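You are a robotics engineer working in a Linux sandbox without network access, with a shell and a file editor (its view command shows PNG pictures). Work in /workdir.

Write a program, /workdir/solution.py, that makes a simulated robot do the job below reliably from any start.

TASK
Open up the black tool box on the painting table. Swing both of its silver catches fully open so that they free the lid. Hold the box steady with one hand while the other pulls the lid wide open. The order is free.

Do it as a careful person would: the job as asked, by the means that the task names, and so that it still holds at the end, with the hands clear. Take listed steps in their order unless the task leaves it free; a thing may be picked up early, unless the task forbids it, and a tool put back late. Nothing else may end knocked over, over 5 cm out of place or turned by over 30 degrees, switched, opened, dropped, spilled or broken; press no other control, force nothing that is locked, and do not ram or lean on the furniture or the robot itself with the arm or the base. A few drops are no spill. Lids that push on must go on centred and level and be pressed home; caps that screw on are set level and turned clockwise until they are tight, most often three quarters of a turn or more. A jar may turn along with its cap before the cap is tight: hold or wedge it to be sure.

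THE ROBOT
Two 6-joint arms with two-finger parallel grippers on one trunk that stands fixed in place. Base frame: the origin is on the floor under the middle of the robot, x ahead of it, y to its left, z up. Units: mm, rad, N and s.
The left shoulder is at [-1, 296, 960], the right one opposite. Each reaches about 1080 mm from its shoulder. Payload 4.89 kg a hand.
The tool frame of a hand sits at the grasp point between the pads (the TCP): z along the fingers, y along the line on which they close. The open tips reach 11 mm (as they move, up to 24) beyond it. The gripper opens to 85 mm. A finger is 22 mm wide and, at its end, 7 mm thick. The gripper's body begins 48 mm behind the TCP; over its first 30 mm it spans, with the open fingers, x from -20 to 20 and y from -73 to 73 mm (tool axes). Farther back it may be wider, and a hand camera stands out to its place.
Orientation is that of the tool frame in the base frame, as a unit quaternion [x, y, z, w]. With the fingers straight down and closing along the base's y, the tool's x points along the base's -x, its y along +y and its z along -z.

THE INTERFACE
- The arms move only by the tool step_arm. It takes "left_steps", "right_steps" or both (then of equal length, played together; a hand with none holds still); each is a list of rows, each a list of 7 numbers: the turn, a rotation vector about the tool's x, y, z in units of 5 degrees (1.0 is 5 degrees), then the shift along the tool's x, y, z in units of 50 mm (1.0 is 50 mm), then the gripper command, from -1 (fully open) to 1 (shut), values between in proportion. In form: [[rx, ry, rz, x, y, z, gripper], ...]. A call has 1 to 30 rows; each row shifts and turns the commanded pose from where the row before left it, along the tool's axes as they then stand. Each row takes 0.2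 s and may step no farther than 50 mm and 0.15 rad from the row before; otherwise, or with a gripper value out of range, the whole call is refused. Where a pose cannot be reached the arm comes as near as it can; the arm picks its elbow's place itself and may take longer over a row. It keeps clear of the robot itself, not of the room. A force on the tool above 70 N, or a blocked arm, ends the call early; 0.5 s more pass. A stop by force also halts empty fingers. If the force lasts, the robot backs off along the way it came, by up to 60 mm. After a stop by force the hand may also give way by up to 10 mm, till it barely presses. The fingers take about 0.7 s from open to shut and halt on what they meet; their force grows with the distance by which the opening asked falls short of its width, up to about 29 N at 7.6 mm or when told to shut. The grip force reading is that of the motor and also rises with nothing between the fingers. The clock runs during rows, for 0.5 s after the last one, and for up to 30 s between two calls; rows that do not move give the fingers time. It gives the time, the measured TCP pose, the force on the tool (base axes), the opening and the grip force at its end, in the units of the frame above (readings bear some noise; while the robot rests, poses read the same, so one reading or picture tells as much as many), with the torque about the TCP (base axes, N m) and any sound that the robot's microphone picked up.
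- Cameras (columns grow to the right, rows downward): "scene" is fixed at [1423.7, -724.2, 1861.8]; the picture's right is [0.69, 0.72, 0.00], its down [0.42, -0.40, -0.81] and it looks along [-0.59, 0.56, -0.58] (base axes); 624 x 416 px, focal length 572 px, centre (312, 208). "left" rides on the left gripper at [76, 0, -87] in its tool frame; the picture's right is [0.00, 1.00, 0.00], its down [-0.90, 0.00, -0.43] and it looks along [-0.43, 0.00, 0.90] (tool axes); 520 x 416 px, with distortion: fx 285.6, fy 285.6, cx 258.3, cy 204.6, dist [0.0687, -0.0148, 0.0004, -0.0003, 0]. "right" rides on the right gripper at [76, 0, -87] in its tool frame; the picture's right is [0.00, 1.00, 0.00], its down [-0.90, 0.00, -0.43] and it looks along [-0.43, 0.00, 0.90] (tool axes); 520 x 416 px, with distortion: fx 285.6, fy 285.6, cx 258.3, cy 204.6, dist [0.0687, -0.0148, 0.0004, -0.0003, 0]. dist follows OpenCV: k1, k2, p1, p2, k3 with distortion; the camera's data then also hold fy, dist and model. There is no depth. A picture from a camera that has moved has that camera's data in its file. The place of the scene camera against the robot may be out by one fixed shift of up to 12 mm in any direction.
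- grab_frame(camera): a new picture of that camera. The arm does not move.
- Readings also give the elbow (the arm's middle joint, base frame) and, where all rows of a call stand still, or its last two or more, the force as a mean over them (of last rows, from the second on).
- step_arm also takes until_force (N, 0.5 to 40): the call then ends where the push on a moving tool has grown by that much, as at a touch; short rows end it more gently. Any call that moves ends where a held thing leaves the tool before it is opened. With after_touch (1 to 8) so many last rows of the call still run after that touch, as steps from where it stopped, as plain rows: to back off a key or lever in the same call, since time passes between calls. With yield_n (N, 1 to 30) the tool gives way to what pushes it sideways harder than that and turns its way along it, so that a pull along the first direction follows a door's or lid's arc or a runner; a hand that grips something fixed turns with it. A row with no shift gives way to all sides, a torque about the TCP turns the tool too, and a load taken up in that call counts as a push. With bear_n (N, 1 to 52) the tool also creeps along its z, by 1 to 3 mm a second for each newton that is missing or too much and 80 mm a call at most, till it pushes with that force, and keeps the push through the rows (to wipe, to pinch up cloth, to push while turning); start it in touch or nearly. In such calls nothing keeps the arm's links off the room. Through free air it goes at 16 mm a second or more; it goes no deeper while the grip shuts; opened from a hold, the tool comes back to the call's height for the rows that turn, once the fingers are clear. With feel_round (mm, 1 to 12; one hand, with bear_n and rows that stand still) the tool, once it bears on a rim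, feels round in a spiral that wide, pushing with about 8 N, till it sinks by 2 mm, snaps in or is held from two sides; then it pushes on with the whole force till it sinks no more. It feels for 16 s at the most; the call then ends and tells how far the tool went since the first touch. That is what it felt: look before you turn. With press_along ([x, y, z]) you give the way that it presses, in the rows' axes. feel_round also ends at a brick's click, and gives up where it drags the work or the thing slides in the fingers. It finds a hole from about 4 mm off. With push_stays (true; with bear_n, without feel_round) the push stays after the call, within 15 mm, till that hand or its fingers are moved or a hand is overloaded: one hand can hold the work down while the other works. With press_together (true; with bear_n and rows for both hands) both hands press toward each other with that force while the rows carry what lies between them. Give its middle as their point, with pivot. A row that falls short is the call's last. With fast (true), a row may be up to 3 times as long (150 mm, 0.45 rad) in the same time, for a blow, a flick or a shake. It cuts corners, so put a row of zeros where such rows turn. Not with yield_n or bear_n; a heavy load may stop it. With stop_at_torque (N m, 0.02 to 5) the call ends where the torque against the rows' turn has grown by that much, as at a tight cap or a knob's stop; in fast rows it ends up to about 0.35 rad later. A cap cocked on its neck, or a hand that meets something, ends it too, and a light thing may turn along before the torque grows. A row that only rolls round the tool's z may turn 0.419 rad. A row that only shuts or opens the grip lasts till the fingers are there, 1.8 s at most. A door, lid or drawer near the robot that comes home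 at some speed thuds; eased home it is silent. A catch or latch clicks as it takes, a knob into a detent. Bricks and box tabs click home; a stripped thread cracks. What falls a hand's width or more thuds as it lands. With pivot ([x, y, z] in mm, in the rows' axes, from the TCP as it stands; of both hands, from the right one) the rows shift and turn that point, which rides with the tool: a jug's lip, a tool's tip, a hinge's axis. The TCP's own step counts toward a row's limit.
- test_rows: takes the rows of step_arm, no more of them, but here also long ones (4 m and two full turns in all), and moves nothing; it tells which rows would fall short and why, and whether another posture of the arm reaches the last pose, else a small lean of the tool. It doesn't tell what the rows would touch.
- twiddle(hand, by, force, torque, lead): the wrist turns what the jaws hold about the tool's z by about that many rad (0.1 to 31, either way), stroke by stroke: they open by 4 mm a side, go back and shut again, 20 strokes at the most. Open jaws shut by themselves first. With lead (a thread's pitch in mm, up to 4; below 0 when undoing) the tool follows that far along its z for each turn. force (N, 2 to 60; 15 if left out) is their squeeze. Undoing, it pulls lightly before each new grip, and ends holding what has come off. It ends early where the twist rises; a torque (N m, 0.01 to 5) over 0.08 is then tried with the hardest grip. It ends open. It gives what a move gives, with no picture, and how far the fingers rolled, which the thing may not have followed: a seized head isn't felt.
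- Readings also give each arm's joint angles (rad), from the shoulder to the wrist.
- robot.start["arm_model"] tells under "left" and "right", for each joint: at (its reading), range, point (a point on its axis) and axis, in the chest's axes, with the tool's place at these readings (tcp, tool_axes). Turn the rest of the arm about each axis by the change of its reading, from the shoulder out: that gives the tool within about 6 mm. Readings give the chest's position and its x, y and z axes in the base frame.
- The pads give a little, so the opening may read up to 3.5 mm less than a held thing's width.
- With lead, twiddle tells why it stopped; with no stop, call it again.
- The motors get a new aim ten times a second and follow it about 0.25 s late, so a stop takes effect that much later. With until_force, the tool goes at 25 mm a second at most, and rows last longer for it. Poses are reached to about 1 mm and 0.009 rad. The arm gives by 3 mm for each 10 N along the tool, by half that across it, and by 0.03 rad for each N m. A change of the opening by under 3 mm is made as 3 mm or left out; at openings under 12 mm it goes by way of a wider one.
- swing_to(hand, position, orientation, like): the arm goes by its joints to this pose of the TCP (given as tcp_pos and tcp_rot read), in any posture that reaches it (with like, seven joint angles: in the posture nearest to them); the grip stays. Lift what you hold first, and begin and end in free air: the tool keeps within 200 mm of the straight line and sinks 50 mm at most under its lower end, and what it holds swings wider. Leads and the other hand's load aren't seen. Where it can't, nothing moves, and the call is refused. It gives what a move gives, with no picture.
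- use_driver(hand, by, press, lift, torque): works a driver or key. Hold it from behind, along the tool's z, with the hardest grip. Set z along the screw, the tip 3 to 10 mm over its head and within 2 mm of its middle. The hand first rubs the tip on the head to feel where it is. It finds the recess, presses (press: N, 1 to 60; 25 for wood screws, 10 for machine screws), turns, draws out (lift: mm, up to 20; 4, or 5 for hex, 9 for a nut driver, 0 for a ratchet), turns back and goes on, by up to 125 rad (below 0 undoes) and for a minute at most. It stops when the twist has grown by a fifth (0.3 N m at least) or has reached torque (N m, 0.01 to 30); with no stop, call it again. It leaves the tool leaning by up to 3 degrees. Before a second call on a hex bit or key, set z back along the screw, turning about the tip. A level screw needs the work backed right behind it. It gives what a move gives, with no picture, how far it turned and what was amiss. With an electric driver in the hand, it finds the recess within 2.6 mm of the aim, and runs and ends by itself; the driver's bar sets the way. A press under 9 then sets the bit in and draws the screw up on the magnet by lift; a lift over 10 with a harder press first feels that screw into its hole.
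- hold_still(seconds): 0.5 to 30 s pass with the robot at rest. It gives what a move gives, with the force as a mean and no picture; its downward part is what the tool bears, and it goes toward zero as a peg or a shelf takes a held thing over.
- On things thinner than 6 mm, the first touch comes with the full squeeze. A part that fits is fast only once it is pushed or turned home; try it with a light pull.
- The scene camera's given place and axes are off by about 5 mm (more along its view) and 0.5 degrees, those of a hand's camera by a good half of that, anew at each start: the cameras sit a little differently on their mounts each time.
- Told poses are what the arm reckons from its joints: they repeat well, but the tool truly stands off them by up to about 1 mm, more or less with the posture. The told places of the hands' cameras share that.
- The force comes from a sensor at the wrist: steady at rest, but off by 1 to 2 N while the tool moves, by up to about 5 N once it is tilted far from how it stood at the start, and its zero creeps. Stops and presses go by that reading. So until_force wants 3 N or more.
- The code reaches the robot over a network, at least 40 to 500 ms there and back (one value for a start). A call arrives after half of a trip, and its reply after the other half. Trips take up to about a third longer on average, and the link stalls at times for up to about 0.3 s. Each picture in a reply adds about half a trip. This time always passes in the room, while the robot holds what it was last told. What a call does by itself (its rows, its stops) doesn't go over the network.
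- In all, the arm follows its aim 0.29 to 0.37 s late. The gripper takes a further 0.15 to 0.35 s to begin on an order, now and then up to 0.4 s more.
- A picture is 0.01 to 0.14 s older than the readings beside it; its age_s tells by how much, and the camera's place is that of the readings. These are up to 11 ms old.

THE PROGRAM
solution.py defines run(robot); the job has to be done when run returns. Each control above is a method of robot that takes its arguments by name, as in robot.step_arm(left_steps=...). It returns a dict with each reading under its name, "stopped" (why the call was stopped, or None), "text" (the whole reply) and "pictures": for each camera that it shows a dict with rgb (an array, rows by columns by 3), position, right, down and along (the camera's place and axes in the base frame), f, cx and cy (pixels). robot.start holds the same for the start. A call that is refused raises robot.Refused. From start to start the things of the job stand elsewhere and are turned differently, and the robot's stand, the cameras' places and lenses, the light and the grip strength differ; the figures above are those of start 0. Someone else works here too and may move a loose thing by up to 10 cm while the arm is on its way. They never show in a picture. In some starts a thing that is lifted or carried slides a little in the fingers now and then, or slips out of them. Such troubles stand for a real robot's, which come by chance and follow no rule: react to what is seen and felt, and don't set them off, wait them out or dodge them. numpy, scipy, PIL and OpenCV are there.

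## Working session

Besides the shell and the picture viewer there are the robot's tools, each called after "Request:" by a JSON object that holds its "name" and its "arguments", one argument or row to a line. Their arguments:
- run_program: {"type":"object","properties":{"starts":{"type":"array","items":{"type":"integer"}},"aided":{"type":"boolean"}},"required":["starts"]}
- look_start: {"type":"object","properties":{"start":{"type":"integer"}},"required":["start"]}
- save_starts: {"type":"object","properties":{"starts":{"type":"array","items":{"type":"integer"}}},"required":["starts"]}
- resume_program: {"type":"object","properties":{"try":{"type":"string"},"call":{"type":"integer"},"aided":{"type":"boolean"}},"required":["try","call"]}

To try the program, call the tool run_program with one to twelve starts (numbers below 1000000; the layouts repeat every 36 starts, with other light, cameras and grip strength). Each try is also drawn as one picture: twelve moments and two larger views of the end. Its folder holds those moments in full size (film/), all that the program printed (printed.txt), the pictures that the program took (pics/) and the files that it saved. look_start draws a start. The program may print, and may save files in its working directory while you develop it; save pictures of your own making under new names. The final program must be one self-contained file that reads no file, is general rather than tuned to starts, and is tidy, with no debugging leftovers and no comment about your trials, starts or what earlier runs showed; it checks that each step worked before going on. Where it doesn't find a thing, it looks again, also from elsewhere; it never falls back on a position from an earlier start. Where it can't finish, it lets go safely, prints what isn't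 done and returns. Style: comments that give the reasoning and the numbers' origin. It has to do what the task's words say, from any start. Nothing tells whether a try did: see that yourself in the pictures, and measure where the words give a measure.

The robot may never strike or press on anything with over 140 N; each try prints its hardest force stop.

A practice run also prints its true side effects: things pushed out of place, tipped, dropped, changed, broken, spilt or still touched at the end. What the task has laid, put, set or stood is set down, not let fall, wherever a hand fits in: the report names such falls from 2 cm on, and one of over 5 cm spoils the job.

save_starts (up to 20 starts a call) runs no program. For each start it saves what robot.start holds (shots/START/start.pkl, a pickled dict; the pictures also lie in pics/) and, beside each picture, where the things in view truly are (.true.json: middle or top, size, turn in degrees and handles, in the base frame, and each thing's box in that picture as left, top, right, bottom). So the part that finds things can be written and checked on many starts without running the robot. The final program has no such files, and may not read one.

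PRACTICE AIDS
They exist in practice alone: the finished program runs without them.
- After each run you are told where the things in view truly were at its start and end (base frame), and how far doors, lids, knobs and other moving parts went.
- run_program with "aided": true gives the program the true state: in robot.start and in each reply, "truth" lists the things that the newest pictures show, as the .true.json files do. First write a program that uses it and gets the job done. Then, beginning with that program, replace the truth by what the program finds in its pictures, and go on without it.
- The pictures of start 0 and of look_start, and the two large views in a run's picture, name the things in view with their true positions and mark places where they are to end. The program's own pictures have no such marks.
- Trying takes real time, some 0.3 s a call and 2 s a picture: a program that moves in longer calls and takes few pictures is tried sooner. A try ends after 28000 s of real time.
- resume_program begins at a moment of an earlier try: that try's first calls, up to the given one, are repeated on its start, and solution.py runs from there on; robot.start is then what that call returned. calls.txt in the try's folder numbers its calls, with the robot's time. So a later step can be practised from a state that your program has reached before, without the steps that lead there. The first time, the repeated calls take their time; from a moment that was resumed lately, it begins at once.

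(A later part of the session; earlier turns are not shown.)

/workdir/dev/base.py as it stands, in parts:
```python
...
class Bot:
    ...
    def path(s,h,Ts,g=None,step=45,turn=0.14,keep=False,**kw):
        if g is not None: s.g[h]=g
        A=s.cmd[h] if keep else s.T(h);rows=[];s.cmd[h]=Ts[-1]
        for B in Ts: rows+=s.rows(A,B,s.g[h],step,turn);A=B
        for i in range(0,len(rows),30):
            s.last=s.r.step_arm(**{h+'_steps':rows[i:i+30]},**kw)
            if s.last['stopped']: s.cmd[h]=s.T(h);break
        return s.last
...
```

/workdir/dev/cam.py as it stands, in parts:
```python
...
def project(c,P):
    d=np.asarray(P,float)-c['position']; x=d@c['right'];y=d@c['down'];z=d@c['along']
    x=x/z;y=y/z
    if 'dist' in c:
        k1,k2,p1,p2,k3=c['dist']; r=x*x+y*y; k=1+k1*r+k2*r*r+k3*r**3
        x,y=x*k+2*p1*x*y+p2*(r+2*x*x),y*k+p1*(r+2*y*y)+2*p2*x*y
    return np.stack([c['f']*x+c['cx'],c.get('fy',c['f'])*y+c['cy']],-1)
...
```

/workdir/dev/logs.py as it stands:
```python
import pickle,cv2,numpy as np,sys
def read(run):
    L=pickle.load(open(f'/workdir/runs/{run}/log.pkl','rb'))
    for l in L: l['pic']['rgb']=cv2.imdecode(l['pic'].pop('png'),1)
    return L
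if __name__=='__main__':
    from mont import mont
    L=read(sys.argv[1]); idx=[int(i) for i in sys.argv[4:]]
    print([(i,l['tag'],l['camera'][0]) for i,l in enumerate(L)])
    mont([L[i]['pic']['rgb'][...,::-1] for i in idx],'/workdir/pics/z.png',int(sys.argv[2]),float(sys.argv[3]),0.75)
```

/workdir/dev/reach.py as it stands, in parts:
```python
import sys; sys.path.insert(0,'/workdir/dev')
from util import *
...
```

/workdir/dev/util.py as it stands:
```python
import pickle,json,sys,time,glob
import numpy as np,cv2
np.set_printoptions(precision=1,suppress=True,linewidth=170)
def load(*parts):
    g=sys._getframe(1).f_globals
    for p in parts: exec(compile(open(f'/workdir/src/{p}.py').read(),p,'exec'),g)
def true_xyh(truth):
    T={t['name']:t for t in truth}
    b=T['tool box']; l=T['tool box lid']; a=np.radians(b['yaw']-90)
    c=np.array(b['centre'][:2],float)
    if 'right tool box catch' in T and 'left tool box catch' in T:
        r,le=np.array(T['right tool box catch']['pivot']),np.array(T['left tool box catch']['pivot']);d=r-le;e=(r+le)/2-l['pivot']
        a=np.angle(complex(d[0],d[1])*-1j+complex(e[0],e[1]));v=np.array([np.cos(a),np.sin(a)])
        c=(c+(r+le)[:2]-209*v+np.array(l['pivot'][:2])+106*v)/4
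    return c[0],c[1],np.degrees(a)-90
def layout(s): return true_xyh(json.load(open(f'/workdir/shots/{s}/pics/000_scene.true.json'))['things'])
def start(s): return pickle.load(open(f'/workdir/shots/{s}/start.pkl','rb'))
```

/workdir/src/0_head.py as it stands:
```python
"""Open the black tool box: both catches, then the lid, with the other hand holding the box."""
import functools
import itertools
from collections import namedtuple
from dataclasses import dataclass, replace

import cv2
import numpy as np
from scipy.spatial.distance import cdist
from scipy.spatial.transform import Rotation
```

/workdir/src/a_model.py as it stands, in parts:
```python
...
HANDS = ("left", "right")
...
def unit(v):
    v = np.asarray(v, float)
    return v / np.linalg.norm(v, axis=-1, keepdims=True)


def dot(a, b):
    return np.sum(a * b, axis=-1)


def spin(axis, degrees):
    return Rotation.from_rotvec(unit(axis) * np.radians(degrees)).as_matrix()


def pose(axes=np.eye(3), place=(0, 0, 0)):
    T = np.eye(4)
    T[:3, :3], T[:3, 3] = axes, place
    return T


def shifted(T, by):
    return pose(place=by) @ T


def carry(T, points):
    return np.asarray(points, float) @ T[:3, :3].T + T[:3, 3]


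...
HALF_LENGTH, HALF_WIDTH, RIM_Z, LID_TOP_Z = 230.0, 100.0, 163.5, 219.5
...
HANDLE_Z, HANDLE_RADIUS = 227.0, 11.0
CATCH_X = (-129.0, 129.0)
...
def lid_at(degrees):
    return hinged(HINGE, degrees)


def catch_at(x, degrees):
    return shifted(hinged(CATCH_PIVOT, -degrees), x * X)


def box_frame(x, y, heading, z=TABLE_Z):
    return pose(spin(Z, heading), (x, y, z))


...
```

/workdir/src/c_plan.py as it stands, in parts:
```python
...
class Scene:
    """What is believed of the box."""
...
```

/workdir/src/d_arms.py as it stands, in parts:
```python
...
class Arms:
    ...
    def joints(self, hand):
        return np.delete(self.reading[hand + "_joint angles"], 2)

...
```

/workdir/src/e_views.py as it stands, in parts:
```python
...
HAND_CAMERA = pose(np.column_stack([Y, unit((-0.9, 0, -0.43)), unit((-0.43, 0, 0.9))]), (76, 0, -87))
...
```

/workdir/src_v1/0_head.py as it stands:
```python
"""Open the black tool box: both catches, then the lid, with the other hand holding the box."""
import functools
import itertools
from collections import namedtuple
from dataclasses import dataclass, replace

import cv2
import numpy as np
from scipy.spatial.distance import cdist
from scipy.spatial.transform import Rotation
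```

View /workdir/pics/z.png

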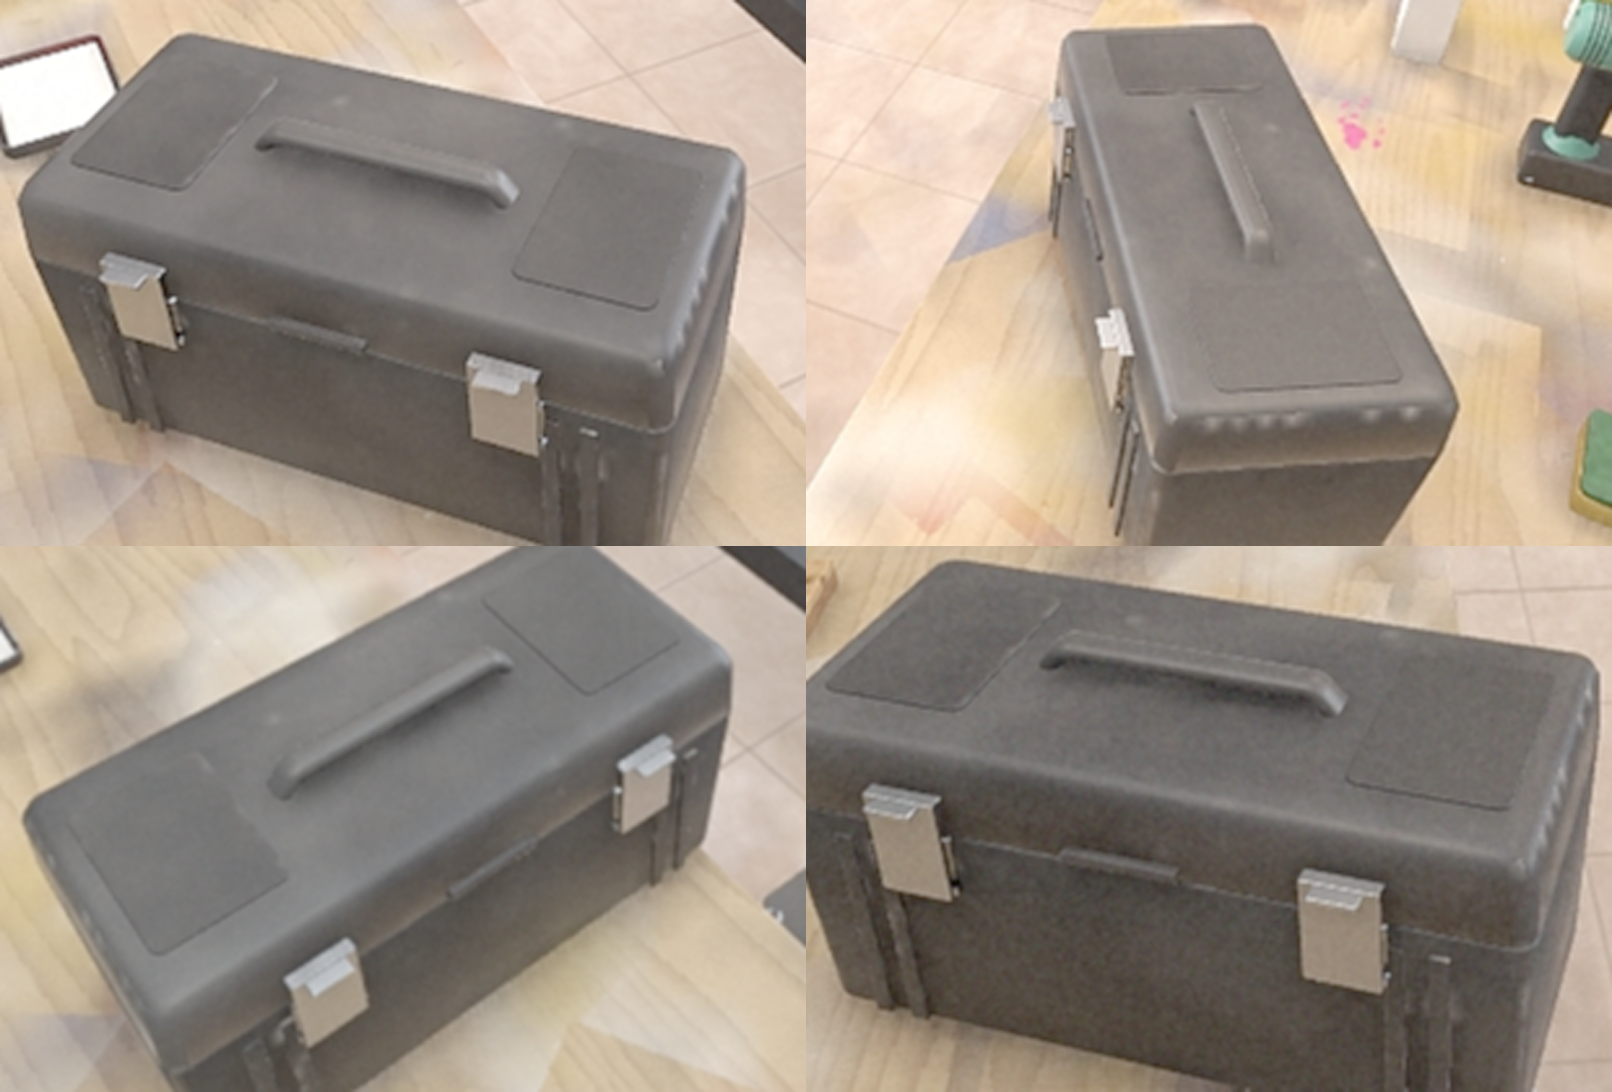

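```bash
cd /workdir && cp -r src src_v2 && sed -i 's/^from scipy.spatial.distance import cdist/from scipy.spatial import ConvexHull\nfrom scipy.spatial.distance import cdist/' src/0_head.py && cat > src/e_look.py <<'E'


class Shell:
    """A convex part of the box, spanned by rounded rectangles (z, half length, half width, radius)."""

    def __init__(self, rings):
        turns = np.radians(np.arange(4)[:, None] * 90 + np.linspace(0, 90, 5))
        way = np.stack([np.cos(turns), np.sin(turns)], axis=-1)
        corner = np.sign(way[:, 2:3])
        flat = [(corner * (a - r, b - r) + r * way).reshape(-1, 2) for _, a, b, r in rings]
        self.points = np.column_stack([np.concatenate(flat), np.repeat([ring[0] for ring in rings], 20)])
        self.hull = ConvexHull(self.points)

    def outline(self, eye):
        """Points on the outline as seen from the eye, and at each the outward normal of the line of sight."""
        facing = self.hull.equations @ (*eye, 1) > 0
        face, far = np.nonzero(facing[:, None] & ~facing[self.hull.neighbors])
        a, b = (self.points[self.hull.simplices[face, (far + k) % 3]] for k in (1, 2))
        normals = unit(np.cross(a - eye, b - a))
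        normals *= np.sign(dot(normals, a - self.points.mean(axis=0)))[:, None]
        # One point for every 8 mm that an edge measures across the line of sight.
        counts = np.round(np.linalg.norm(np.cross(b - a, unit(a - eye)), axis=1) / 8).astype(int)
        edge = np.repeat(np.arange(len(a)), counts)
        share = np.concatenate([(np.arange(n) + 0.5) / max(n, 1) for n in counts])
        return a[edge] + share[:, None] * (b - a)[edge], normals[edge]

    def crossed(self, eye, points, margin):
        """Which lines of sight pass through the shell, grown by a margin."""
        normals, out = self.hull.equations[:, :3], self.hull.equations @ (*eye, 1) - margin
        rate = (points - eye) @ normals.T
        at = -out / np.where(rate == 0, 1e-9, rate)
        return np.where(rate < 0, at, 0).max(axis=1) < np.where(rate >= 0, at, np.inf).min(axis=1)


BODY_RINGS = ((1, 220, 91, 14), (RIM_Z, 228, 98, 16))
LID_RINGS = ((RIM_Z, 230, 100, 16), (203, 227, 97, 16), (211, 225, 95, 15), (217, 220, 90, 13), (220, 212, 82, 10))
BODY, LID = Shell(BODY_RINGS), Shell(LID_RINGS)


def fittings(scene):
    """Balls (x, y, z, radius) round what stands out from the shells: catches, ribs, hinges, handle and lip."""
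    balls = [(*carry(catch_at(x, a), (side, 112, z)), 20)
             for x, a in zip(CATCH_X, scene.catches) for side in (-14, 14) for z in (132, 160, 188)]
    balls += [(x, y, z, 15) for x in (-188, -166, 166, 188) for y in (-96, 96) for z in range(5, 160, 20)]
    balls += [(x + side, -104, 164, 14) for x in (-129, 129) for side in (-20, 0, 20)]
    balls += [(*carry(lid_at(scene.lid), (x, 0, HANDLE_Z)), 18) for x in range(-90, 91, 20)]
    balls += [(*carry(lid_at(scene.lid), (x, 102, 167)), 12) for x in range(-30, 31, 15)]
    balls = np.array(balls)
    return carry(scene.box, balls[:, :3]), balls[:, 3]


class View:
    """A picture, with its camera's told pose and the balls of both arms as they stood."""

    def __init__(self, camera, picture, arms):
        self.camera, self.picture = camera, picture
        axes = np.column_stack([picture[k] for k in ("right", "down", "along")])
        self.told = pose(Rotation.from_matrix(axes).as_matrix(), picture["position"])
        rgb = picture["rgb"].astype(np.float32)
        self.grey = cv2.GaussianBlur(rgb @ np.float32([0.5, 0.4, 0.1]), (0, 0), 0.7)
        # The box is both dark and without colour, so brightness plus colour sets it off best.
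        rgb = cv2.GaussianBlur(rgb, (0, 0), 1.0)
        self.vivid = 2 * rgb.max(axis=-1) - rgb.min(axis=-1)
        centres = np.concatenate([arms.balls(hand)[0][0] for hand in HANDS])
        radii = np.concatenate([arms.balls(hand)[1] for hand in HANDS])
        apart = np.linalg.norm(centres - self.told[:3, 3], axis=1)
        # The margin allows for cables, and for the errors of the arm model and the camera.
        radii = radii + 3 + apart / 70
        self.balls = centres[apart > radii + 10], radii[apart > radii + 10]

    def sample(self, image, T, points):
        """The image's values at a table of points, for the camera's pose T; NaN outside the picture."""
        p = self.picture
        local = carry(np.linalg.inv(T), points)
        x, y = (local[..., i] / np.maximum(local[..., 2], 1) for i in (0, 1))
        r = np.minimum(x * x + y * y, 3)
        k1, k2, p1, p2, k3 = p.get("dist", np.zeros(5))
        k = 1 + r * (k1 + r * (k2 + r * k3))
        column = p["f"] * (x * k + 2 * p1 * x * y + p2 * (r + 2 * x * x)) + p["cx"] - 0.5
        row = p.get("fy", p["f"]) * (y * k + p1 * (r + 2 * y * y) + 2 * p2 * x * y) + p["cy"] - 0.5
        seen = (local[..., 2] > 20) & (np.minimum(column, row) > 2)
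        seen &= (column < image.shape[1] - 3) & (row < image.shape[0] - 3)
        values = cv2.remap(image, np.float32(column * seen), np.float32(row * seen), cv2.INTER_CUBIC)
        return np.where(seen, values, np.nan)

    def blocked(self, T, points, balls):
        """Which lines of sight meet one of the balls, before or behind their point."""
        centres, radii = balls[0] - T[:3, 3], balls[1]
        along = np.float32(unit(points - T[:3, 3])) @ np.float32(centres.T)
        return np.any(along > np.sqrt(np.maximum(dot(centres, centres) - radii ** 2, 0)), axis=-1)

    def outline(self, T, scene):
        """The points and normals of the box's outline that the arms and fittings leave free."""
        parts = ((BODY, scene.box), (LID, scene.box @ lid_at(scene.lid)))
        found = []
        for (shell, at), (other, other_at) in (parts, parts[::-1]):
            points, normals = shell.outline(carry(np.linalg.inv(at), T[:3, 3]))
            points, normals = carry(at, points), normals @ at[:3, :3].T
            free = ~other.crossed(carry(np.linalg.inv(other_at), T[:3, 3]), carry(np.linalg.inv(other_at), points), 0.5)
            free &= ~self.blocked(T, points, self.balls) & ~self.blocked(T, points, fittings(scene))
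            found.append((points[free], normals[free]))
        return map(np.concatenate, zip(*found))

    def edges(self, T, scene, reach):
        """The outline's points and normals, and how far out from each the picture steps from dark to
        bright: NaN if it doesn't within reach."""
        points, normals = self.outline(T, scene)
        if not len(points):
            return points, normals, np.zeros(0)
        ways = np.linspace(-reach, reach, 41)
        pixel = np.linalg.norm(points - T[:3, 3], axis=1, keepdims=True) / self.picture["f"]
        half = np.maximum(pixel, reach / 20)
        inner, outer = (self.sample(self.grey, T, points[:, None] + (ways + side * half)[..., None] * normals[:, None])
                        for side in (-1, 1))
        seen = np.isfinite(inner + outer)[:, 10:31].all(axis=1)
        rise = np.nan_to_num(outer - inner)[seen]
        best, rows = np.argmax(rise, axis=1), np.arange(len(rise))
        # The middle of the rise is the mean of its top fifth.
        top = np.maximum(rise - 0.8 * rise[rows, best, None], 1e-9) * (np.abs(ways - ways[best, None]) <= 1.5 * half[seen])
        sharp = (rise[rows, best] > 0.15 * outer[seen][rows, best]) & (best % 40 != 0)
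        return points[seen], normals[seen], np.where(sharp, top @ ways / top.sum(axis=1), np.nan)


CAMERAS = ("scene", *HANDS)
# The errors of each camera's told pose, in its own axes: shifts in mm, then turns in rad.
MOUNT_SPREAD = np.repeat([9.0, 0.009, 3.0, 0.005, 3.0, 0.005], 3)


class Belief:
    """The box's place (x, y, heading in rad) and the cameras' errors, with their joint covariance."""

    def __init__(self, box):
        self.mean, self.covariance = np.zeros(21), np.diag(np.r_[np.zeros(3), MOUNT_SPREAD ** 2])
        self.put(box)

    def put(self, box):
        self.mean[:3] = box[0, 3], box[1, 3], np.arctan2(box[1, 0], box[0, 0])

    @property
    def box(self):
        return box_frame(*self.mean[:2], np.degrees(self.mean[2]))

    @staticmethod
    def mount(view):
        first = 3 + 6 * CAMERAS.index(view.camera)
        return slice(first, first + 6)

    def camera(self, view):
        error = self.mean[self.mount(view)]
        return view.told @ pose(Rotation.from_rotvec(error[3:]).as_matrix(), error[:3])

    def measure(self, view, scene, reach):
        """The offsets of the edges in a picture, and their slopes against all that is believed."""
        T = self.camera(view)
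        points, normals, offsets = view.edges(T, replace(scene, box=self.box), reach)
        slopes = np.zeros((len(points), 21))
        slopes[:, :3] = np.column_stack([normals[:, :2], np.cross(points - self.box[:3, 3], normals)[:, 2]])
        slopes[:, self.mount(view)] = -np.hstack([normals @ T[:3, :3], np.cross(points - T[:3, 3], normals) @ T[:3, :3]])
        return offsets, slopes

    def fit(self, views, scene, doubt):
        """Fit the outline to pictures, after the box may have moved by some mm. For each picture,
        tell at how many points the outline was looked for, and at how many it was found."""
        start = self.mean.copy()
        self.covariance[:3, :3] += np.diag([1, 1, 1 / HALF_LENGTH ** 2]) * doubt ** 2
        known = np.linalg.inv(self.covariance)
        for reach in (*(r for r in (36, 36, 24) if r <= 3 * doubt), 14, 8, 5, 5):
            offsets, slopes = map(np.concatenate, zip(*(self.measure(view, scene, reach) for view in views)))
            offsets, slopes = offsets[np.isfinite(offsets)], slopes[np.isfinite(offsets)]
            step = np.zeros(21)
            for scale in reach * np.array([0.8, 0.5, 0.35, 0.25, 0.25]):
                # Stray edges lose their weight. Neighbouring points err alike, so each counts as 4 mm off.
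                weights = 1 / (1 + ((offsets - slopes @ step) / scale) ** 2) ** 2 / 4 ** 2
                normal = known + slopes.T * weights @ slopes
                step = np.linalg.solve(normal, slopes.T @ (weights * offsets) + known @ (start - self.mean))
            self.mean += step
        self.covariance = np.linalg.inv(normal)
        return np.array([self.support(view, scene) for view in views])

    def support(self, view, scene):
        offsets = self.measure(view, scene, 6)[0]
        return len(offsets), np.sum(np.abs(np.nan_to_num(offsets, nan=9)) < 2.2)
E
cat > dev/vis.py <<'E'
import sys,os,glob,pickle; sys.path.insert(0,'/workdir/dev')
from util import *
from logs import read
load('0_head','a_model','b_moves','c_plan','d_arms','e_views','e_look')
if os.path.exists('/workdir/src/e_eyes.py'): load('e_eyes')
RUNS=sorted(p.split('/')[-2] for p in glob.glob('/workdir/runs/02[46]_*/log.pkl'))
class FakeArms(Arms):
    def __init__(s,r): s.reading=r
def view(l): return View(l['camera'],l['pic'],FakeArms(l['reading']))
def tscene(l):
    s=[x or 0 for x in l['state']]
    return Scene(box_frame(*l['xyh']),s[2],(s[1],s[0]))
def pix(v,T,P):
    c=dict(v.picture); c.update(position=T[:3,3],right=T[:3,0],down=T[:3,1],along=T[:3,2])
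    from cam import project
    return project(c,P)
def draw(v,T,scene,k=2,reach=6):
    im=cv2.resize((255*(v.picture['rgb']/255.)**.7).astype(np.uint8)[...,::-1],None,fx=k,fy=k,interpolation=cv2.INTER_CUBIC)
    P,N,o=v.edges(T,scene,reach)
    for p,x in zip(pix(v,T,P),o):
        cv2.circle(im,(int((p[0]*k-.5)*16),int((p[1]*k-.5)*16)),24,(0,255,0) if abs(x)<2.2 else (0,0,255) if np.isnan(x) else (255,0,255),-1,cv2.LINE_AA,4)
    return im
def err(a,b):
    d=np.linalg.inv(a)@b; return np.array([d[0,3],d[1,3],np.degrees(np.arctan2(d[1,0],d[0,0]))])
E
cat > dev/t.py <<'E'
from vis import *
np.set_printoptions(precision=2)
for r in RUNS:
    L=read(r); sc=tscene(L[3]); vs=[view(l) for l in L[3:8]]
    b=Belief(shifted(sc.box,(10,-8,0))@pose(spin(Z,2))); t=time.time(); s=b.fit(vs,sc,15)
    print(r,err(sc.box,b.box),np.sqrt(np.diag(b.covariance))[:3]*(1,1,57),s[:,0],s[:,1]/s[:,0],round(time.time()-t,2))
E
cd dev && python3 t.py
```

```text
024_start13 [ 2.34  2.49 -0.18] [1.   0.96 0.33] [126  39  33  75  75] [0.59 0.67 1.   0.45 0.81] 0.11
024_start19 [-0.54 -6.65 -0.08] [0.68 0.51 0.29] [154  66  27 138 137] [0.55 0.77 0.89 0.54 0.55] 0.12
024_start31 [-1.86  0.75  0.02] [0.85 0.74 0.32] [156  27  71  80  99] [0.7  0.85 0.7  0.53 0.72] 0.12
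024_start7 [-1.69  0.85 -0.  ] [0.6  0.7  0.32] [152  27  30 143 144] [0.66 1.   0.57 0.44 0.59] 0.12
026_start73 [2.37 4.34 0.1 ] [0.89 0.51 0.31] [129 125 125 138 136] [0.74 0.59 0.6  0.14 0.52] 0.13
026_start74 [ 2.73 -6.12 -0.08] [0.6  0.69 0.28] [159  82  85 135 135] [0.8  0.57 0.41 0.35 0.64] 0.12
026_start75 [-1.29 -5.81 -0.36] [0.48 0.52 0.28] [133 128 128 143 142] [0.81 0.72 0.7  0.43 0.49] 0.13
026_start76 [ 2.19 -6.82  0.08] [0.48 0.58 0.29] [146 125 111  93 103] [0.64 0.74 0.73 0.34 0.43] 0.12
026_start77 [ 0.3  -5.51  0.4 ] [0.51 0.57 0.29] [145 100  95 127 128] [0.83 0.73 0.67 0.61 0.57] 0.13
026_start80 [-0.3  -5.88  0.11] [0.53 0.47 0.26] [141 144 145 124 111] [0.72 0.6  0.59 0.67 0.66] 0.13
026_start82 [-2.1 -2.7 -0.1] [0.56 0.57 0.27] [130  91 100 128 137] [0.69 0.74 0.66 0.43 0.53] 0.13
026_start83 [-1.43  4.87  0.09] [0.57 0.52 0.25] [160 125 119  88  73] [0.62 0.63 0.64 0.47 0.47] 0.12
026_start86 [-0.19  6.29 -0.1 ] [0.49 0.5  0.28] [158 127 128 140 130] [0.65 0.61 0.61 0.52 0.57] 0.14
026_start88 [ 1.89 -5.91 -0.01] [0.58 0.55 0.27] [115 131 133 108 101] [0.67 0.58 0.63 0.51 0.6 ] 0.13
026_start89 [ 1.41 -6.19  0.04] [0.47 0.55 0.28] [156 108 100 108 114] [0.58 0.84 0.82 0.49 0.44] 0.13
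026_start95 [ 0.58 -6.63 -0.13] [0.45 0.6  0.26] [139 114 120 133 134] [0.7  0.47 0.52 0.68 0.71] 0.12
```

```bash
cd /workdir/dev && cat > t.py <<'E'
from vis import *
ims=[]
for r,idx in (('024_start13',(3,4)),('026_start74',(4,6))):
    L=read(r); sc=tscene(L[3]); vs=[view(l) for l in L[3:8]]
    b=Belief(sc.box); b.fit(vs,sc,.1)
    for i in idx: ims.append(draw(vs[i-3],b.camera(vs[i-3]),sc,1.6)[:560,:832])
cv2.imwrite('../pics/z.png',np.vstack([np.hstack(ims[:2]),np.hstack(ims[2:])]))
E
python3 t.py
```

```text
(no output)
```

View /workdir/pics/z.png

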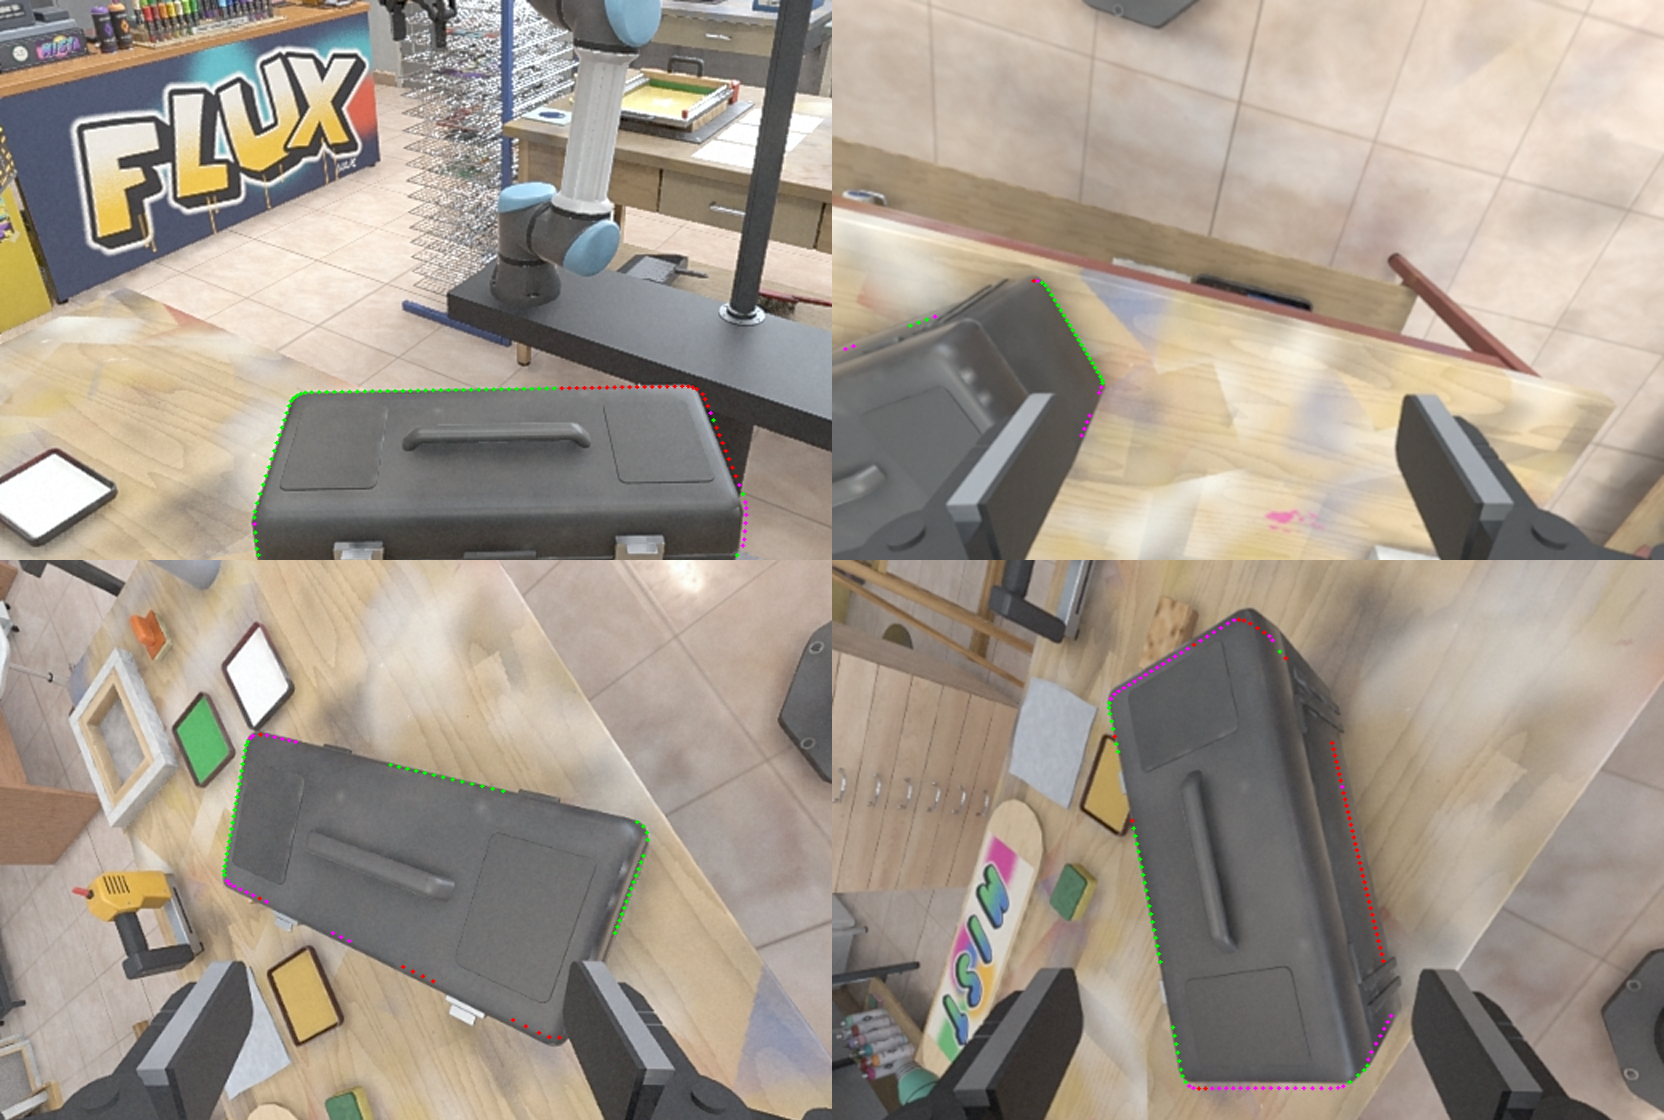

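```bash
cd /workdir/dev && cat > calib.py <<'E'
from vis import *
import vis
np.set_printoptions(precision=2)
data=[]
for r in RUNS:
    L=read(r); data.append([(view(l),tscene(l),l['tag']) for l in L[3:] if l['tag']!='lid' and (l['state'][2] or 0)<1])
def rings(t):
    a0,b0,r0,a1,b1,r1, A0,B0,R0, A1,B1,z1, rad,top, zb,R1=t
    body=((zb,a0,b0,r0),(RIM_Z,a1,b1,r1))
    lid=[(RIM_Z,A0,B0,R0)]+[(z1+(top-z1)*np.sin(w),A1-rad*(1-np.cos(w)),B1-rad*(1-np.cos(w)),max(R1-rad*(1-np.cos(w))*.6,2)) for w in np.radians((0,30,60,90))]
    return body,lid
t=np.array([222,94,14,228,98,16, 230,100,16, 227,97,203, 15,220, 0.,15]); t0=t.copy()
tsig=np.array([8,8,5,4,4,5, 4,4,5, 4,4,6, 6,2, .5,5.])
mounts=np.zeros((len(data),18))
for it,reach in enumerate((14,10,8,6,5,5,5)):
    S=[Shell(x) for x in rings(t)]; vis.BODY,vis.LID=S
    Sd=[[Shell(x) for x in rings(t+.3*e)] for e in np.eye(len(t))]
    A=[];o=[];info=[]
    for k,D in enumerate(data):
        for v,sc,tag in D:
            b=Belief(sc.box); b.mean[3:]=mounts[k]; T=b.camera(v)
            P,N,off=v.edges(T,sc,reach); off,J=b.measure(v,sc,reach)
            ok=np.isfinite(off); P=carry(np.linalg.inv(sc.box),P[ok]); N=N[ok]@sc.box[:3,:3]
            if not ok.any(): continue
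            part=(np.abs((N@S[1].points.T).max(1)-dot(N,P))<1e-6).astype(int)
            h=lambda S:np.where(part,(N@S[1].points.T).max(1),(N@S[0].points.T).max(1))
            row=np.zeros((len(P),len(t)+18*len(data)),np.float32); row[:,:len(t)]=np.array([(h(s)-h(S))/.3 for s in Sd]).T
            row[:,len(t)+18*k:][:,:18]=J[ok,3:]; A.append(row); o.append(off[ok])
            info.append(np.column_stack([P,N,part,np.full(len(P),0 if v.camera=='scene' else 1 if tag=='survey' else 2)]))
    A=np.vstack(A).astype(float);o=np.concatenate(o);info=np.vstack(info)
    prior=1/np.r_[tsig,np.tile(MOUNT_SPREAD,len(data))]**2; x0=np.r_[t0-t,-mounts.ravel()]; s=np.zeros(A.shape[1])
    for sc_ in (.8,.5,.3,.25):
        w=1/(1+((o-A@s)/(sc_*reach))**2)**2/9*np.where(info[:,7]==0,.3,1)
        s=np.linalg.solve(np.diag(prior)+A.T*w@A,A.T@(w*o)+prior*x0)
    t=t+s[:len(t)]; mounts+=s[len(t):].reshape(-1,18); res=o-A@s
    print(t,len(o),[round(1.48*np.median(np.abs(res[info[:,7]==c])),2) for c in range(3)])
print(np.round(rings(t)[0],1).tolist(),np.round(rings(t)[1],1).tolist())
print('mount rms',np.sqrt((mounts**2).mean(0)).reshape(-1,3)*np.array([1,57.3]*3)[:,None]); print('mean',mounts.mean(0).reshape(-1,3)*np.array([1,57.3]*3)[:,None])
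P=info[:,:3];N=info[:,3:6]
side=np.where(np.abs(P[:,0])-130>np.abs(P[:,1]),np.where(P[:,0]>0,0,1),np.where(P[:,1]>0,2,3)); side[(np.abs(P[:,0])>205)&(np.abs(P[:,1])>76)]=4
for lo,hi in ((-5,3),(3,60),(60,110),(110,163),(163,165),(165,199),(199,208),(208,216),(216,230)):
    print(lo,hi,end=': ')
    for c in range(3):
        for sd in range(5):
            m=(P[:,2]>=lo)&(P[:,2]<hi)&(side==sd)&(info[:,7]==c)
            print('%5.1f'%np.median(res[m]) if m.sum()>25 else '    .',end=' ')
        print('|',end='')
    print()
pickle.dump((t,mounts,info,res),open('/tmp/calib.pkl','wb'))
E
time python3 calib.py
```

```text
[222.36  96.18  12.51 228.89 101.34  16.   229.33 102.43  10.43 226.94 101.12 208.34  10.97 219.07   0.12  15.56] 32923 [np.float64(0.46), np.float64(1.47), np.float64(0.8)]
[222.87  96.85  12.45 229.1  102.84  16.   229.25 103.02  12.12 227.35 101.63 207.14  12.14 219.28   1.03  14.94] 34661 [np.float64(0.37), np.float64(1.28), np.float64(0.7)]
[222.94  97.    12.78 229.46 103.6   16.   229.5  103.38  12.36 227.38 101.61 206.86  12.28 219.27   1.23  14.72] 34623 [np.float64(0.35), np.float64(1.19), np.float64(0.67)]
[223.    97.1   13.04 229.73 103.88  16.   229.74 103.47  13.3  227.27 101.52 207.    12.15 219.09   1.29  14.63] 34091 [np.float64(0.32), np.float64(1.1), np.float64(0.62)]
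[222.98  97.08  13.07 229.98 104.07  16.   230.09 103.56  14.13 227.12 101.41 207.44  11.59 218.74   1.19  14.59] 33957 [np.float64(0.31), np.float64(1.02), np.float64(0.59)]
[223.    97.1   13.14 230.1  104.07  16.   230.35 103.71  15.33 227.07 101.37 207.59  11.58 218.74   1.26  14.66] 33804 [np.float64(0.31), np.float64(0.98), np.float64(0.57)]
[223.02  97.11  13.13 230.17 104.09  16.   230.56 103.96  16.   227.08 101.38 207.56  12.02 218.88   1.24  14.7 ] 33658 [np.float64(0.31), np.float64(0.96), np.float64(0.58)]
[[1.2, 223.0, 97.1, 13.1], [163.5, 230.2, 104.1, 16.0]] [[163.5, 230.6, 104.0, 16.0], [207.6, 227.1, 101.4, 14.7], [213.2, 225.5, 99.8, 13.7], [217.4, 221.1, 95.4, 11.1], [218.9, 215.1, 89.4, 7.5]]
mount rms [[3.42 4.51 7.11]
 [0.23 0.22 0.26]
 [1.83 2.12 2.69]
 [0.17 0.21 0.12]
 [1.77 1.27 2.37]
 [0.14 0.15 0.21]]
mean [[ 0.77 -3.21 -3.82]
 [ 0.07  0.06  0.09]
 [ 0.12 -0.52  0.9 ]
 [-0.01 -0.03 -0.02]
 [-0.39  0.59 -0.19]
 [ 0.02  0.    0.02]]
-5 3:   0.0   0.1  -0.1     .  -0.1 |  0.2  -0.4   0.0   0.9   0.4 |  0.2  -0.0  -0.1  -0.1   0.0 |
3 60:     .     .     .     .   0.1 |    .     .     .     .   0.3 |    .     .     .     .  -0.2 |
60 110:     .     .     .     .  -0.0 |    .     .     .     .   0.3 |    .     .     .     .  -0.1 |
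110 163:     .     .     .     .  -0.0 |    .     .     .     .   0.2 |    .     .     .     .   0.0 |
163 165:     .     .     .     .     . |    .     .     .     .     . |    .     .     .     .     . |
165 199:     .     .     .     .  -0.1 |    .     .     .     .  -0.2 |    .     .     .     .  -0.0 |
199 208:   0.1     .     .     .   0.4 |  1.7   0.5  -0.1   0.6   0.6 |    .   0.3     .     .   0.5 |
208 216:  -0.0  -0.0     .  -0.0  -0.2 | -0.5   0.1  -0.2   0.4  -0.2 | -0.2  -0.1  -0.2   0.1  -0.0 |
216 230:   0.2  -0.0     .  -0.1  -0.2 |  0.4   0.5  -0.5   3.6   0.3 | -0.0  -0.0  -0.1  -0.1  -0.1 |
real	0m36.609s
user	0m37.484s
sys	0m2.057s
```

```bash
cd /workdir && python3 - <<'E'
import re
s=open('src/e_look.py').read()
a=s.index('BODY_RINGS ='); b=s.index('BODY, LID =')
s=s[:a]+'''BODY_RINGS = ((1.2, 223, 97.1, 13), (RIM_Z, 230.2, 104, 16))
LID_RINGS = ((RIM_Z, 230.5, 104, 16), (207.6, 227.1, 101.4, 14.7), (213.2, 225.5, 99.8, 13.7),
             (217.4, 221.1, 95.4, 11.1), (218.9, 215.1, 89.4, 7.5))
'''+s[b:]
open('src/e_look.py','w').write(s)
E
cd dev && cat > t.py <<'E'
from vis import *
np.set_printoptions(precision=2)
for r in RUNS[4:]:
    L=read(r); sc=tscene(L[3]); out=[]
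    for l in L[4:8]:
        v=view(l); b=Belief(sc.box); b.covariance*=9; b.fit([v],sc,.01); b.fit([v],sc,.01)
        o=b.measure(v,sc,5)[0]; m=b.mean[b.mount(v)]
        T=b.camera(v); p=carry(np.linalg.inv(v.told),sc.box[:3,3]+200*Z); d=carry(np.linalg.inv(T),sc.box[:3,3]+200*Z)-p
        out.append('%.2f %s r%.2f'%(1.48*np.nanmedian(np.abs(o)),np.round(d,1),m[5]*57.3)+' a%.2f'%l['pic']['age_s'])
    print(r[-2:],L[4]['pic']['model'],L[4]['pic']['dist'][:2],' | '.join(out))
E
python3 t.py
```

```text
73 radial [ 0.07 -0.01] 0.29 [-0.7 -3.7 -1.1] r0.10 a0.04 | 0.36 [-1.6 -0.1 -0.7] r0.11 a0.02 | 0.26 [-3.2 -0.8 -4.6] r0.14 a0.04 | 0.20 [-2.7  2.2 -4.1] r0.18 a0.05
74 radial [ 0.07 -0.01] 0.22 [-2.8 -2.   1.6] r-0.14 a0.04 | 0.30 [-3.1  1.7  1.7] r-0.12 a0.03 | 0.43 [ 2.4 -4.9 -3.1] r-0.38 a0.05 | 0.43 [-0.2  2.3 -2.6] r-0.33 a0.04
75 radial [ 0.07 -0.01] 0.18 [ 2.8 -1.  -2.9] r-0.25 a0.05 | 0.20 [ 2.6  1.3 -3.2] r-0.27 a0.05 | 0.32 [ 0.7 -2.9  4.7] r-0.25 a0.03 | 0.30 [3.6 0.2 5.3] r-0.20 a0.03
76 radial [ 0.07 -0.01] 0.22 [2.6 4.7 1. ] r0.30 a0.05 | 0.19 [5.5 7.  3. ] r0.04 a0.04 | 0.34 [-3.5 -2.6  0.9] r0.00 a0.02 | 0.23 [-2.   1.2 -2.5] r-0.12 a0.05
77 radial [ 0.07 -0.01] 0.22 [ 4.4  0.4 -1.9] r0.27 a0.04 | 0.23 [ 3.3  0.5 -2.8] r0.24 a0.02 | 0.33 [ 2.9 -0.8  1.1] r-0.05 a0.03 | 0.31 [-0.1  1.5  0.8] r-0.11 a0.03
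80 radial [ 0.07 -0.01] 0.53 [ 4.1 -0.1  4.8] r0.14 a0.04 | 0.48 [2.8 0.3 5. ] r0.11 a0.02 | 0.26 [-1.8 -1.8  6. ] r0.11 a0.04 | 0.31 [0.8 1.8 7. ] r0.18 a0.02
82 radial [ 0.07 -0.01] 0.21 [-0.2 -2.  -3. ] r0.07 a0.04 | 0.25 [-0.9  4.4 -2.9] r0.05 a0.05 | 0.45 [-2.6 -3.4  0.9] r0.03 a0.04 | 0.47 [-0.1 -0.7  1.9] r0.05 a0.03
83 radial [ 0.07 -0.01] 0.58 [ 2.7 -2.5  8.8] r0.20 a0.04 | 0.35 [ 1.7  1.6 -2.2] r-0.00 a0.04 | 0.33 [ 2.7 -2.9 -2.1] r0.05 a0.04 | 0.29 [ 2.3 -1.8 -1.9] r-0.06 a0.04
86 radial [ 0.07 -0.01] 0.23 [ 3.1 -3.  -0.2] r-0.05 a0.03 | 0.28 [ 4.1 -4.  -0.1] r-0.03 a0.05 | 0.20 [ 1.6 -1.6 -5.1] r-0.31 a0.04 | 0.21 [ 0.3  0.7 -5. ] r-0.29 a0.05
88 radial [ 0.07 -0.01] 0.34 [-2.1 -1.2 -2.6] r-0.05 a0.05 | 0.20 [ 1.1 -2.2 -2.1] r-0.03 a0.05 | 0.36 [ 2.9 -0.4 -1.3] r0.14 a0.03 | 0.25 [ 2.5 -1.  -0.2] r0.15 a0.04
89 radial [ 0.07 -0.01] 0.21 [-3.8 -0.4 -1.3] r-0.07 a0.09 | 0.19 [-0.9  0.5 -1.1] r-0.14 a0.08 | 0.69 [-1.2 -2.9 14.1] r0.13 a0.07 | 0.85 [ 4.9  0.8 12. ] r-0.07 a0.06
95 radial [ 0.07 -0.01] 0.26 [-0.8  2.1 -4.2] r0.19 a0.11 | 0.28 [ 0.3  2.4 -3.6] r0.23 a0.10 | 0.20 [ 0.   1.9 -3.3] r-0.28 a0.09 | 0.17 [ 1.9  0.3 -2.9] r-0.26 a0.09
```

```bash
cd /workdir/dev && cat > t.py <<'E'
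from vis import *
np.set_printoptions(precision=2)
for r in RUNS[4:]:
    L=read(r); sc=tscene(L[3]); out=[]; ds=[]
    for l in L[4:8]:
        v=view(l); T=FakeArms(l['reading']).pose(l['camera'])
        C=np.linalg.inv(T)@v.told
        out.append(np.r_[C[:3,3],np.degrees(Rotation.from_matrix(HAND_CAMERA[:3,:3].T@C[:3,:3]).as_rotvec())])
        b=Belief(sc.box); b.covariance*=9; b.fit([v],sc,.01); b.fit([v],sc,.01)
        T=b.camera(v); p=carry(np.linalg.inv(v.told),sc.box[:3,3]+200*Z); d=carry(np.linalg.inv(T),sc.box[:3,3]+200*Z)-p
        ds.append((d,v.told[:3,:3],FakeArms(l['reading']).joints(l['camera'])))
    o=[]
    for a,b in (ds[:2],ds[2:]):
        w=np.linalg.lstsq(a[1].T-b[1].T,a[0]-b[0],rcond=.2)[0]; o.append(w)
    print(r[-2:],out[0]-out[1],out[2]-out[3],'world',o[0],o[1])
E
python3 t.py
```

```text
73 [ 1.   -0.15  0.23  0.25  0.01 -0.08] [ 2.65 -1.03  0.98  0.2   0.13 -0.04] world [-0.74 -1.68  0.35] [ 0.65 -1.39  0.12]
74 [ 0.14  0.33 -0.05  0.33  0.04 -0.01] [ 2.78 -0.88  1.13  0.05  0.14  0.07] world [-1.07 -1.51 -0.08] [ 0.7  -3.72 -0.67]
75 [ 1.59  0.46  0.61 -0.04 -0.16 -0.15] [ 0.26 -0.59  1.01 -0.02 -0.19  0.06] world [ 0.12 -1.11  0.24] [1.63 0.44 1.32]
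76 [ 1.04 -0.78  0.19  0.1   0.07  0.08] [ 0.3  -1.8  -0.29  0.1  -0.2  -0.01] world [ 1.17 -1.13  0.92] [ 1.73 -0.41  0.76]
77 [ 0.35  0.9   0.5  -0.01  0.1   0.14] [ 3.2   1.38  1.44 -0.12  0.13 -0.08] world [-0.47  0.11 -0.17] [ 0.79 -1.63 -0.47]
80 [ 0.37  0.4   0.22 -0.17 -0.15  0.02] [ 2.62  0.94  0.57  0.07 -0.13 -0.13] world [-0.58  0.15 -0.32] [ 1.96 -0.23  1.01]
82 [ 1.01  0.18 -0.02  0.19  0.01  0.04] [ 1.2  -1.36  0.21 -0.06  0.13  0.03] world [-0.54 -3.11  0.66] [1.61 0.33 0.88]
83 [ 0.67 -0.66  0.17 -0.12 -0.01  0.01] [ 0.05 -1.53  0.23 -0.23 -0.03 -0.  ] world [-1.13 -1.41 -0.27] [ 0.17 -0.56 -0.09]
86 [-0.44 -0.27 -0.44 -0.04 -0.15  0.06] [ 2.97  1.97  1.58 -0.16 -0.17  0.02] world [0.42 0.54 0.08] [ 0.17 -1.29 -0.34]
88 [-0.9  -1.53 -0.18 -0.11 -0.08 -0.01] [-0.07  3.4   0.03  0.01 -0.19 -0.08] world [1.41 0.63 0.56] [-0.31  0.14 -0.11]
89 [ 0.18 -1.13 -0.12  0.24 -0.23  0.05] [-1.25 -2.1  -0.92  0.22  0.08  0.01] world [ 0.78 -1.08  0.73] [2.78 1.26 1.77]
95 [ 0.65 -1.23 -0.19  0.12 -0.04 -0.12] [-1.44 -2.32 -0.72  0.02 -0.02 -0.15] world [ 0.2  -0.45  0.27] [0.63 1.01 0.33]
```

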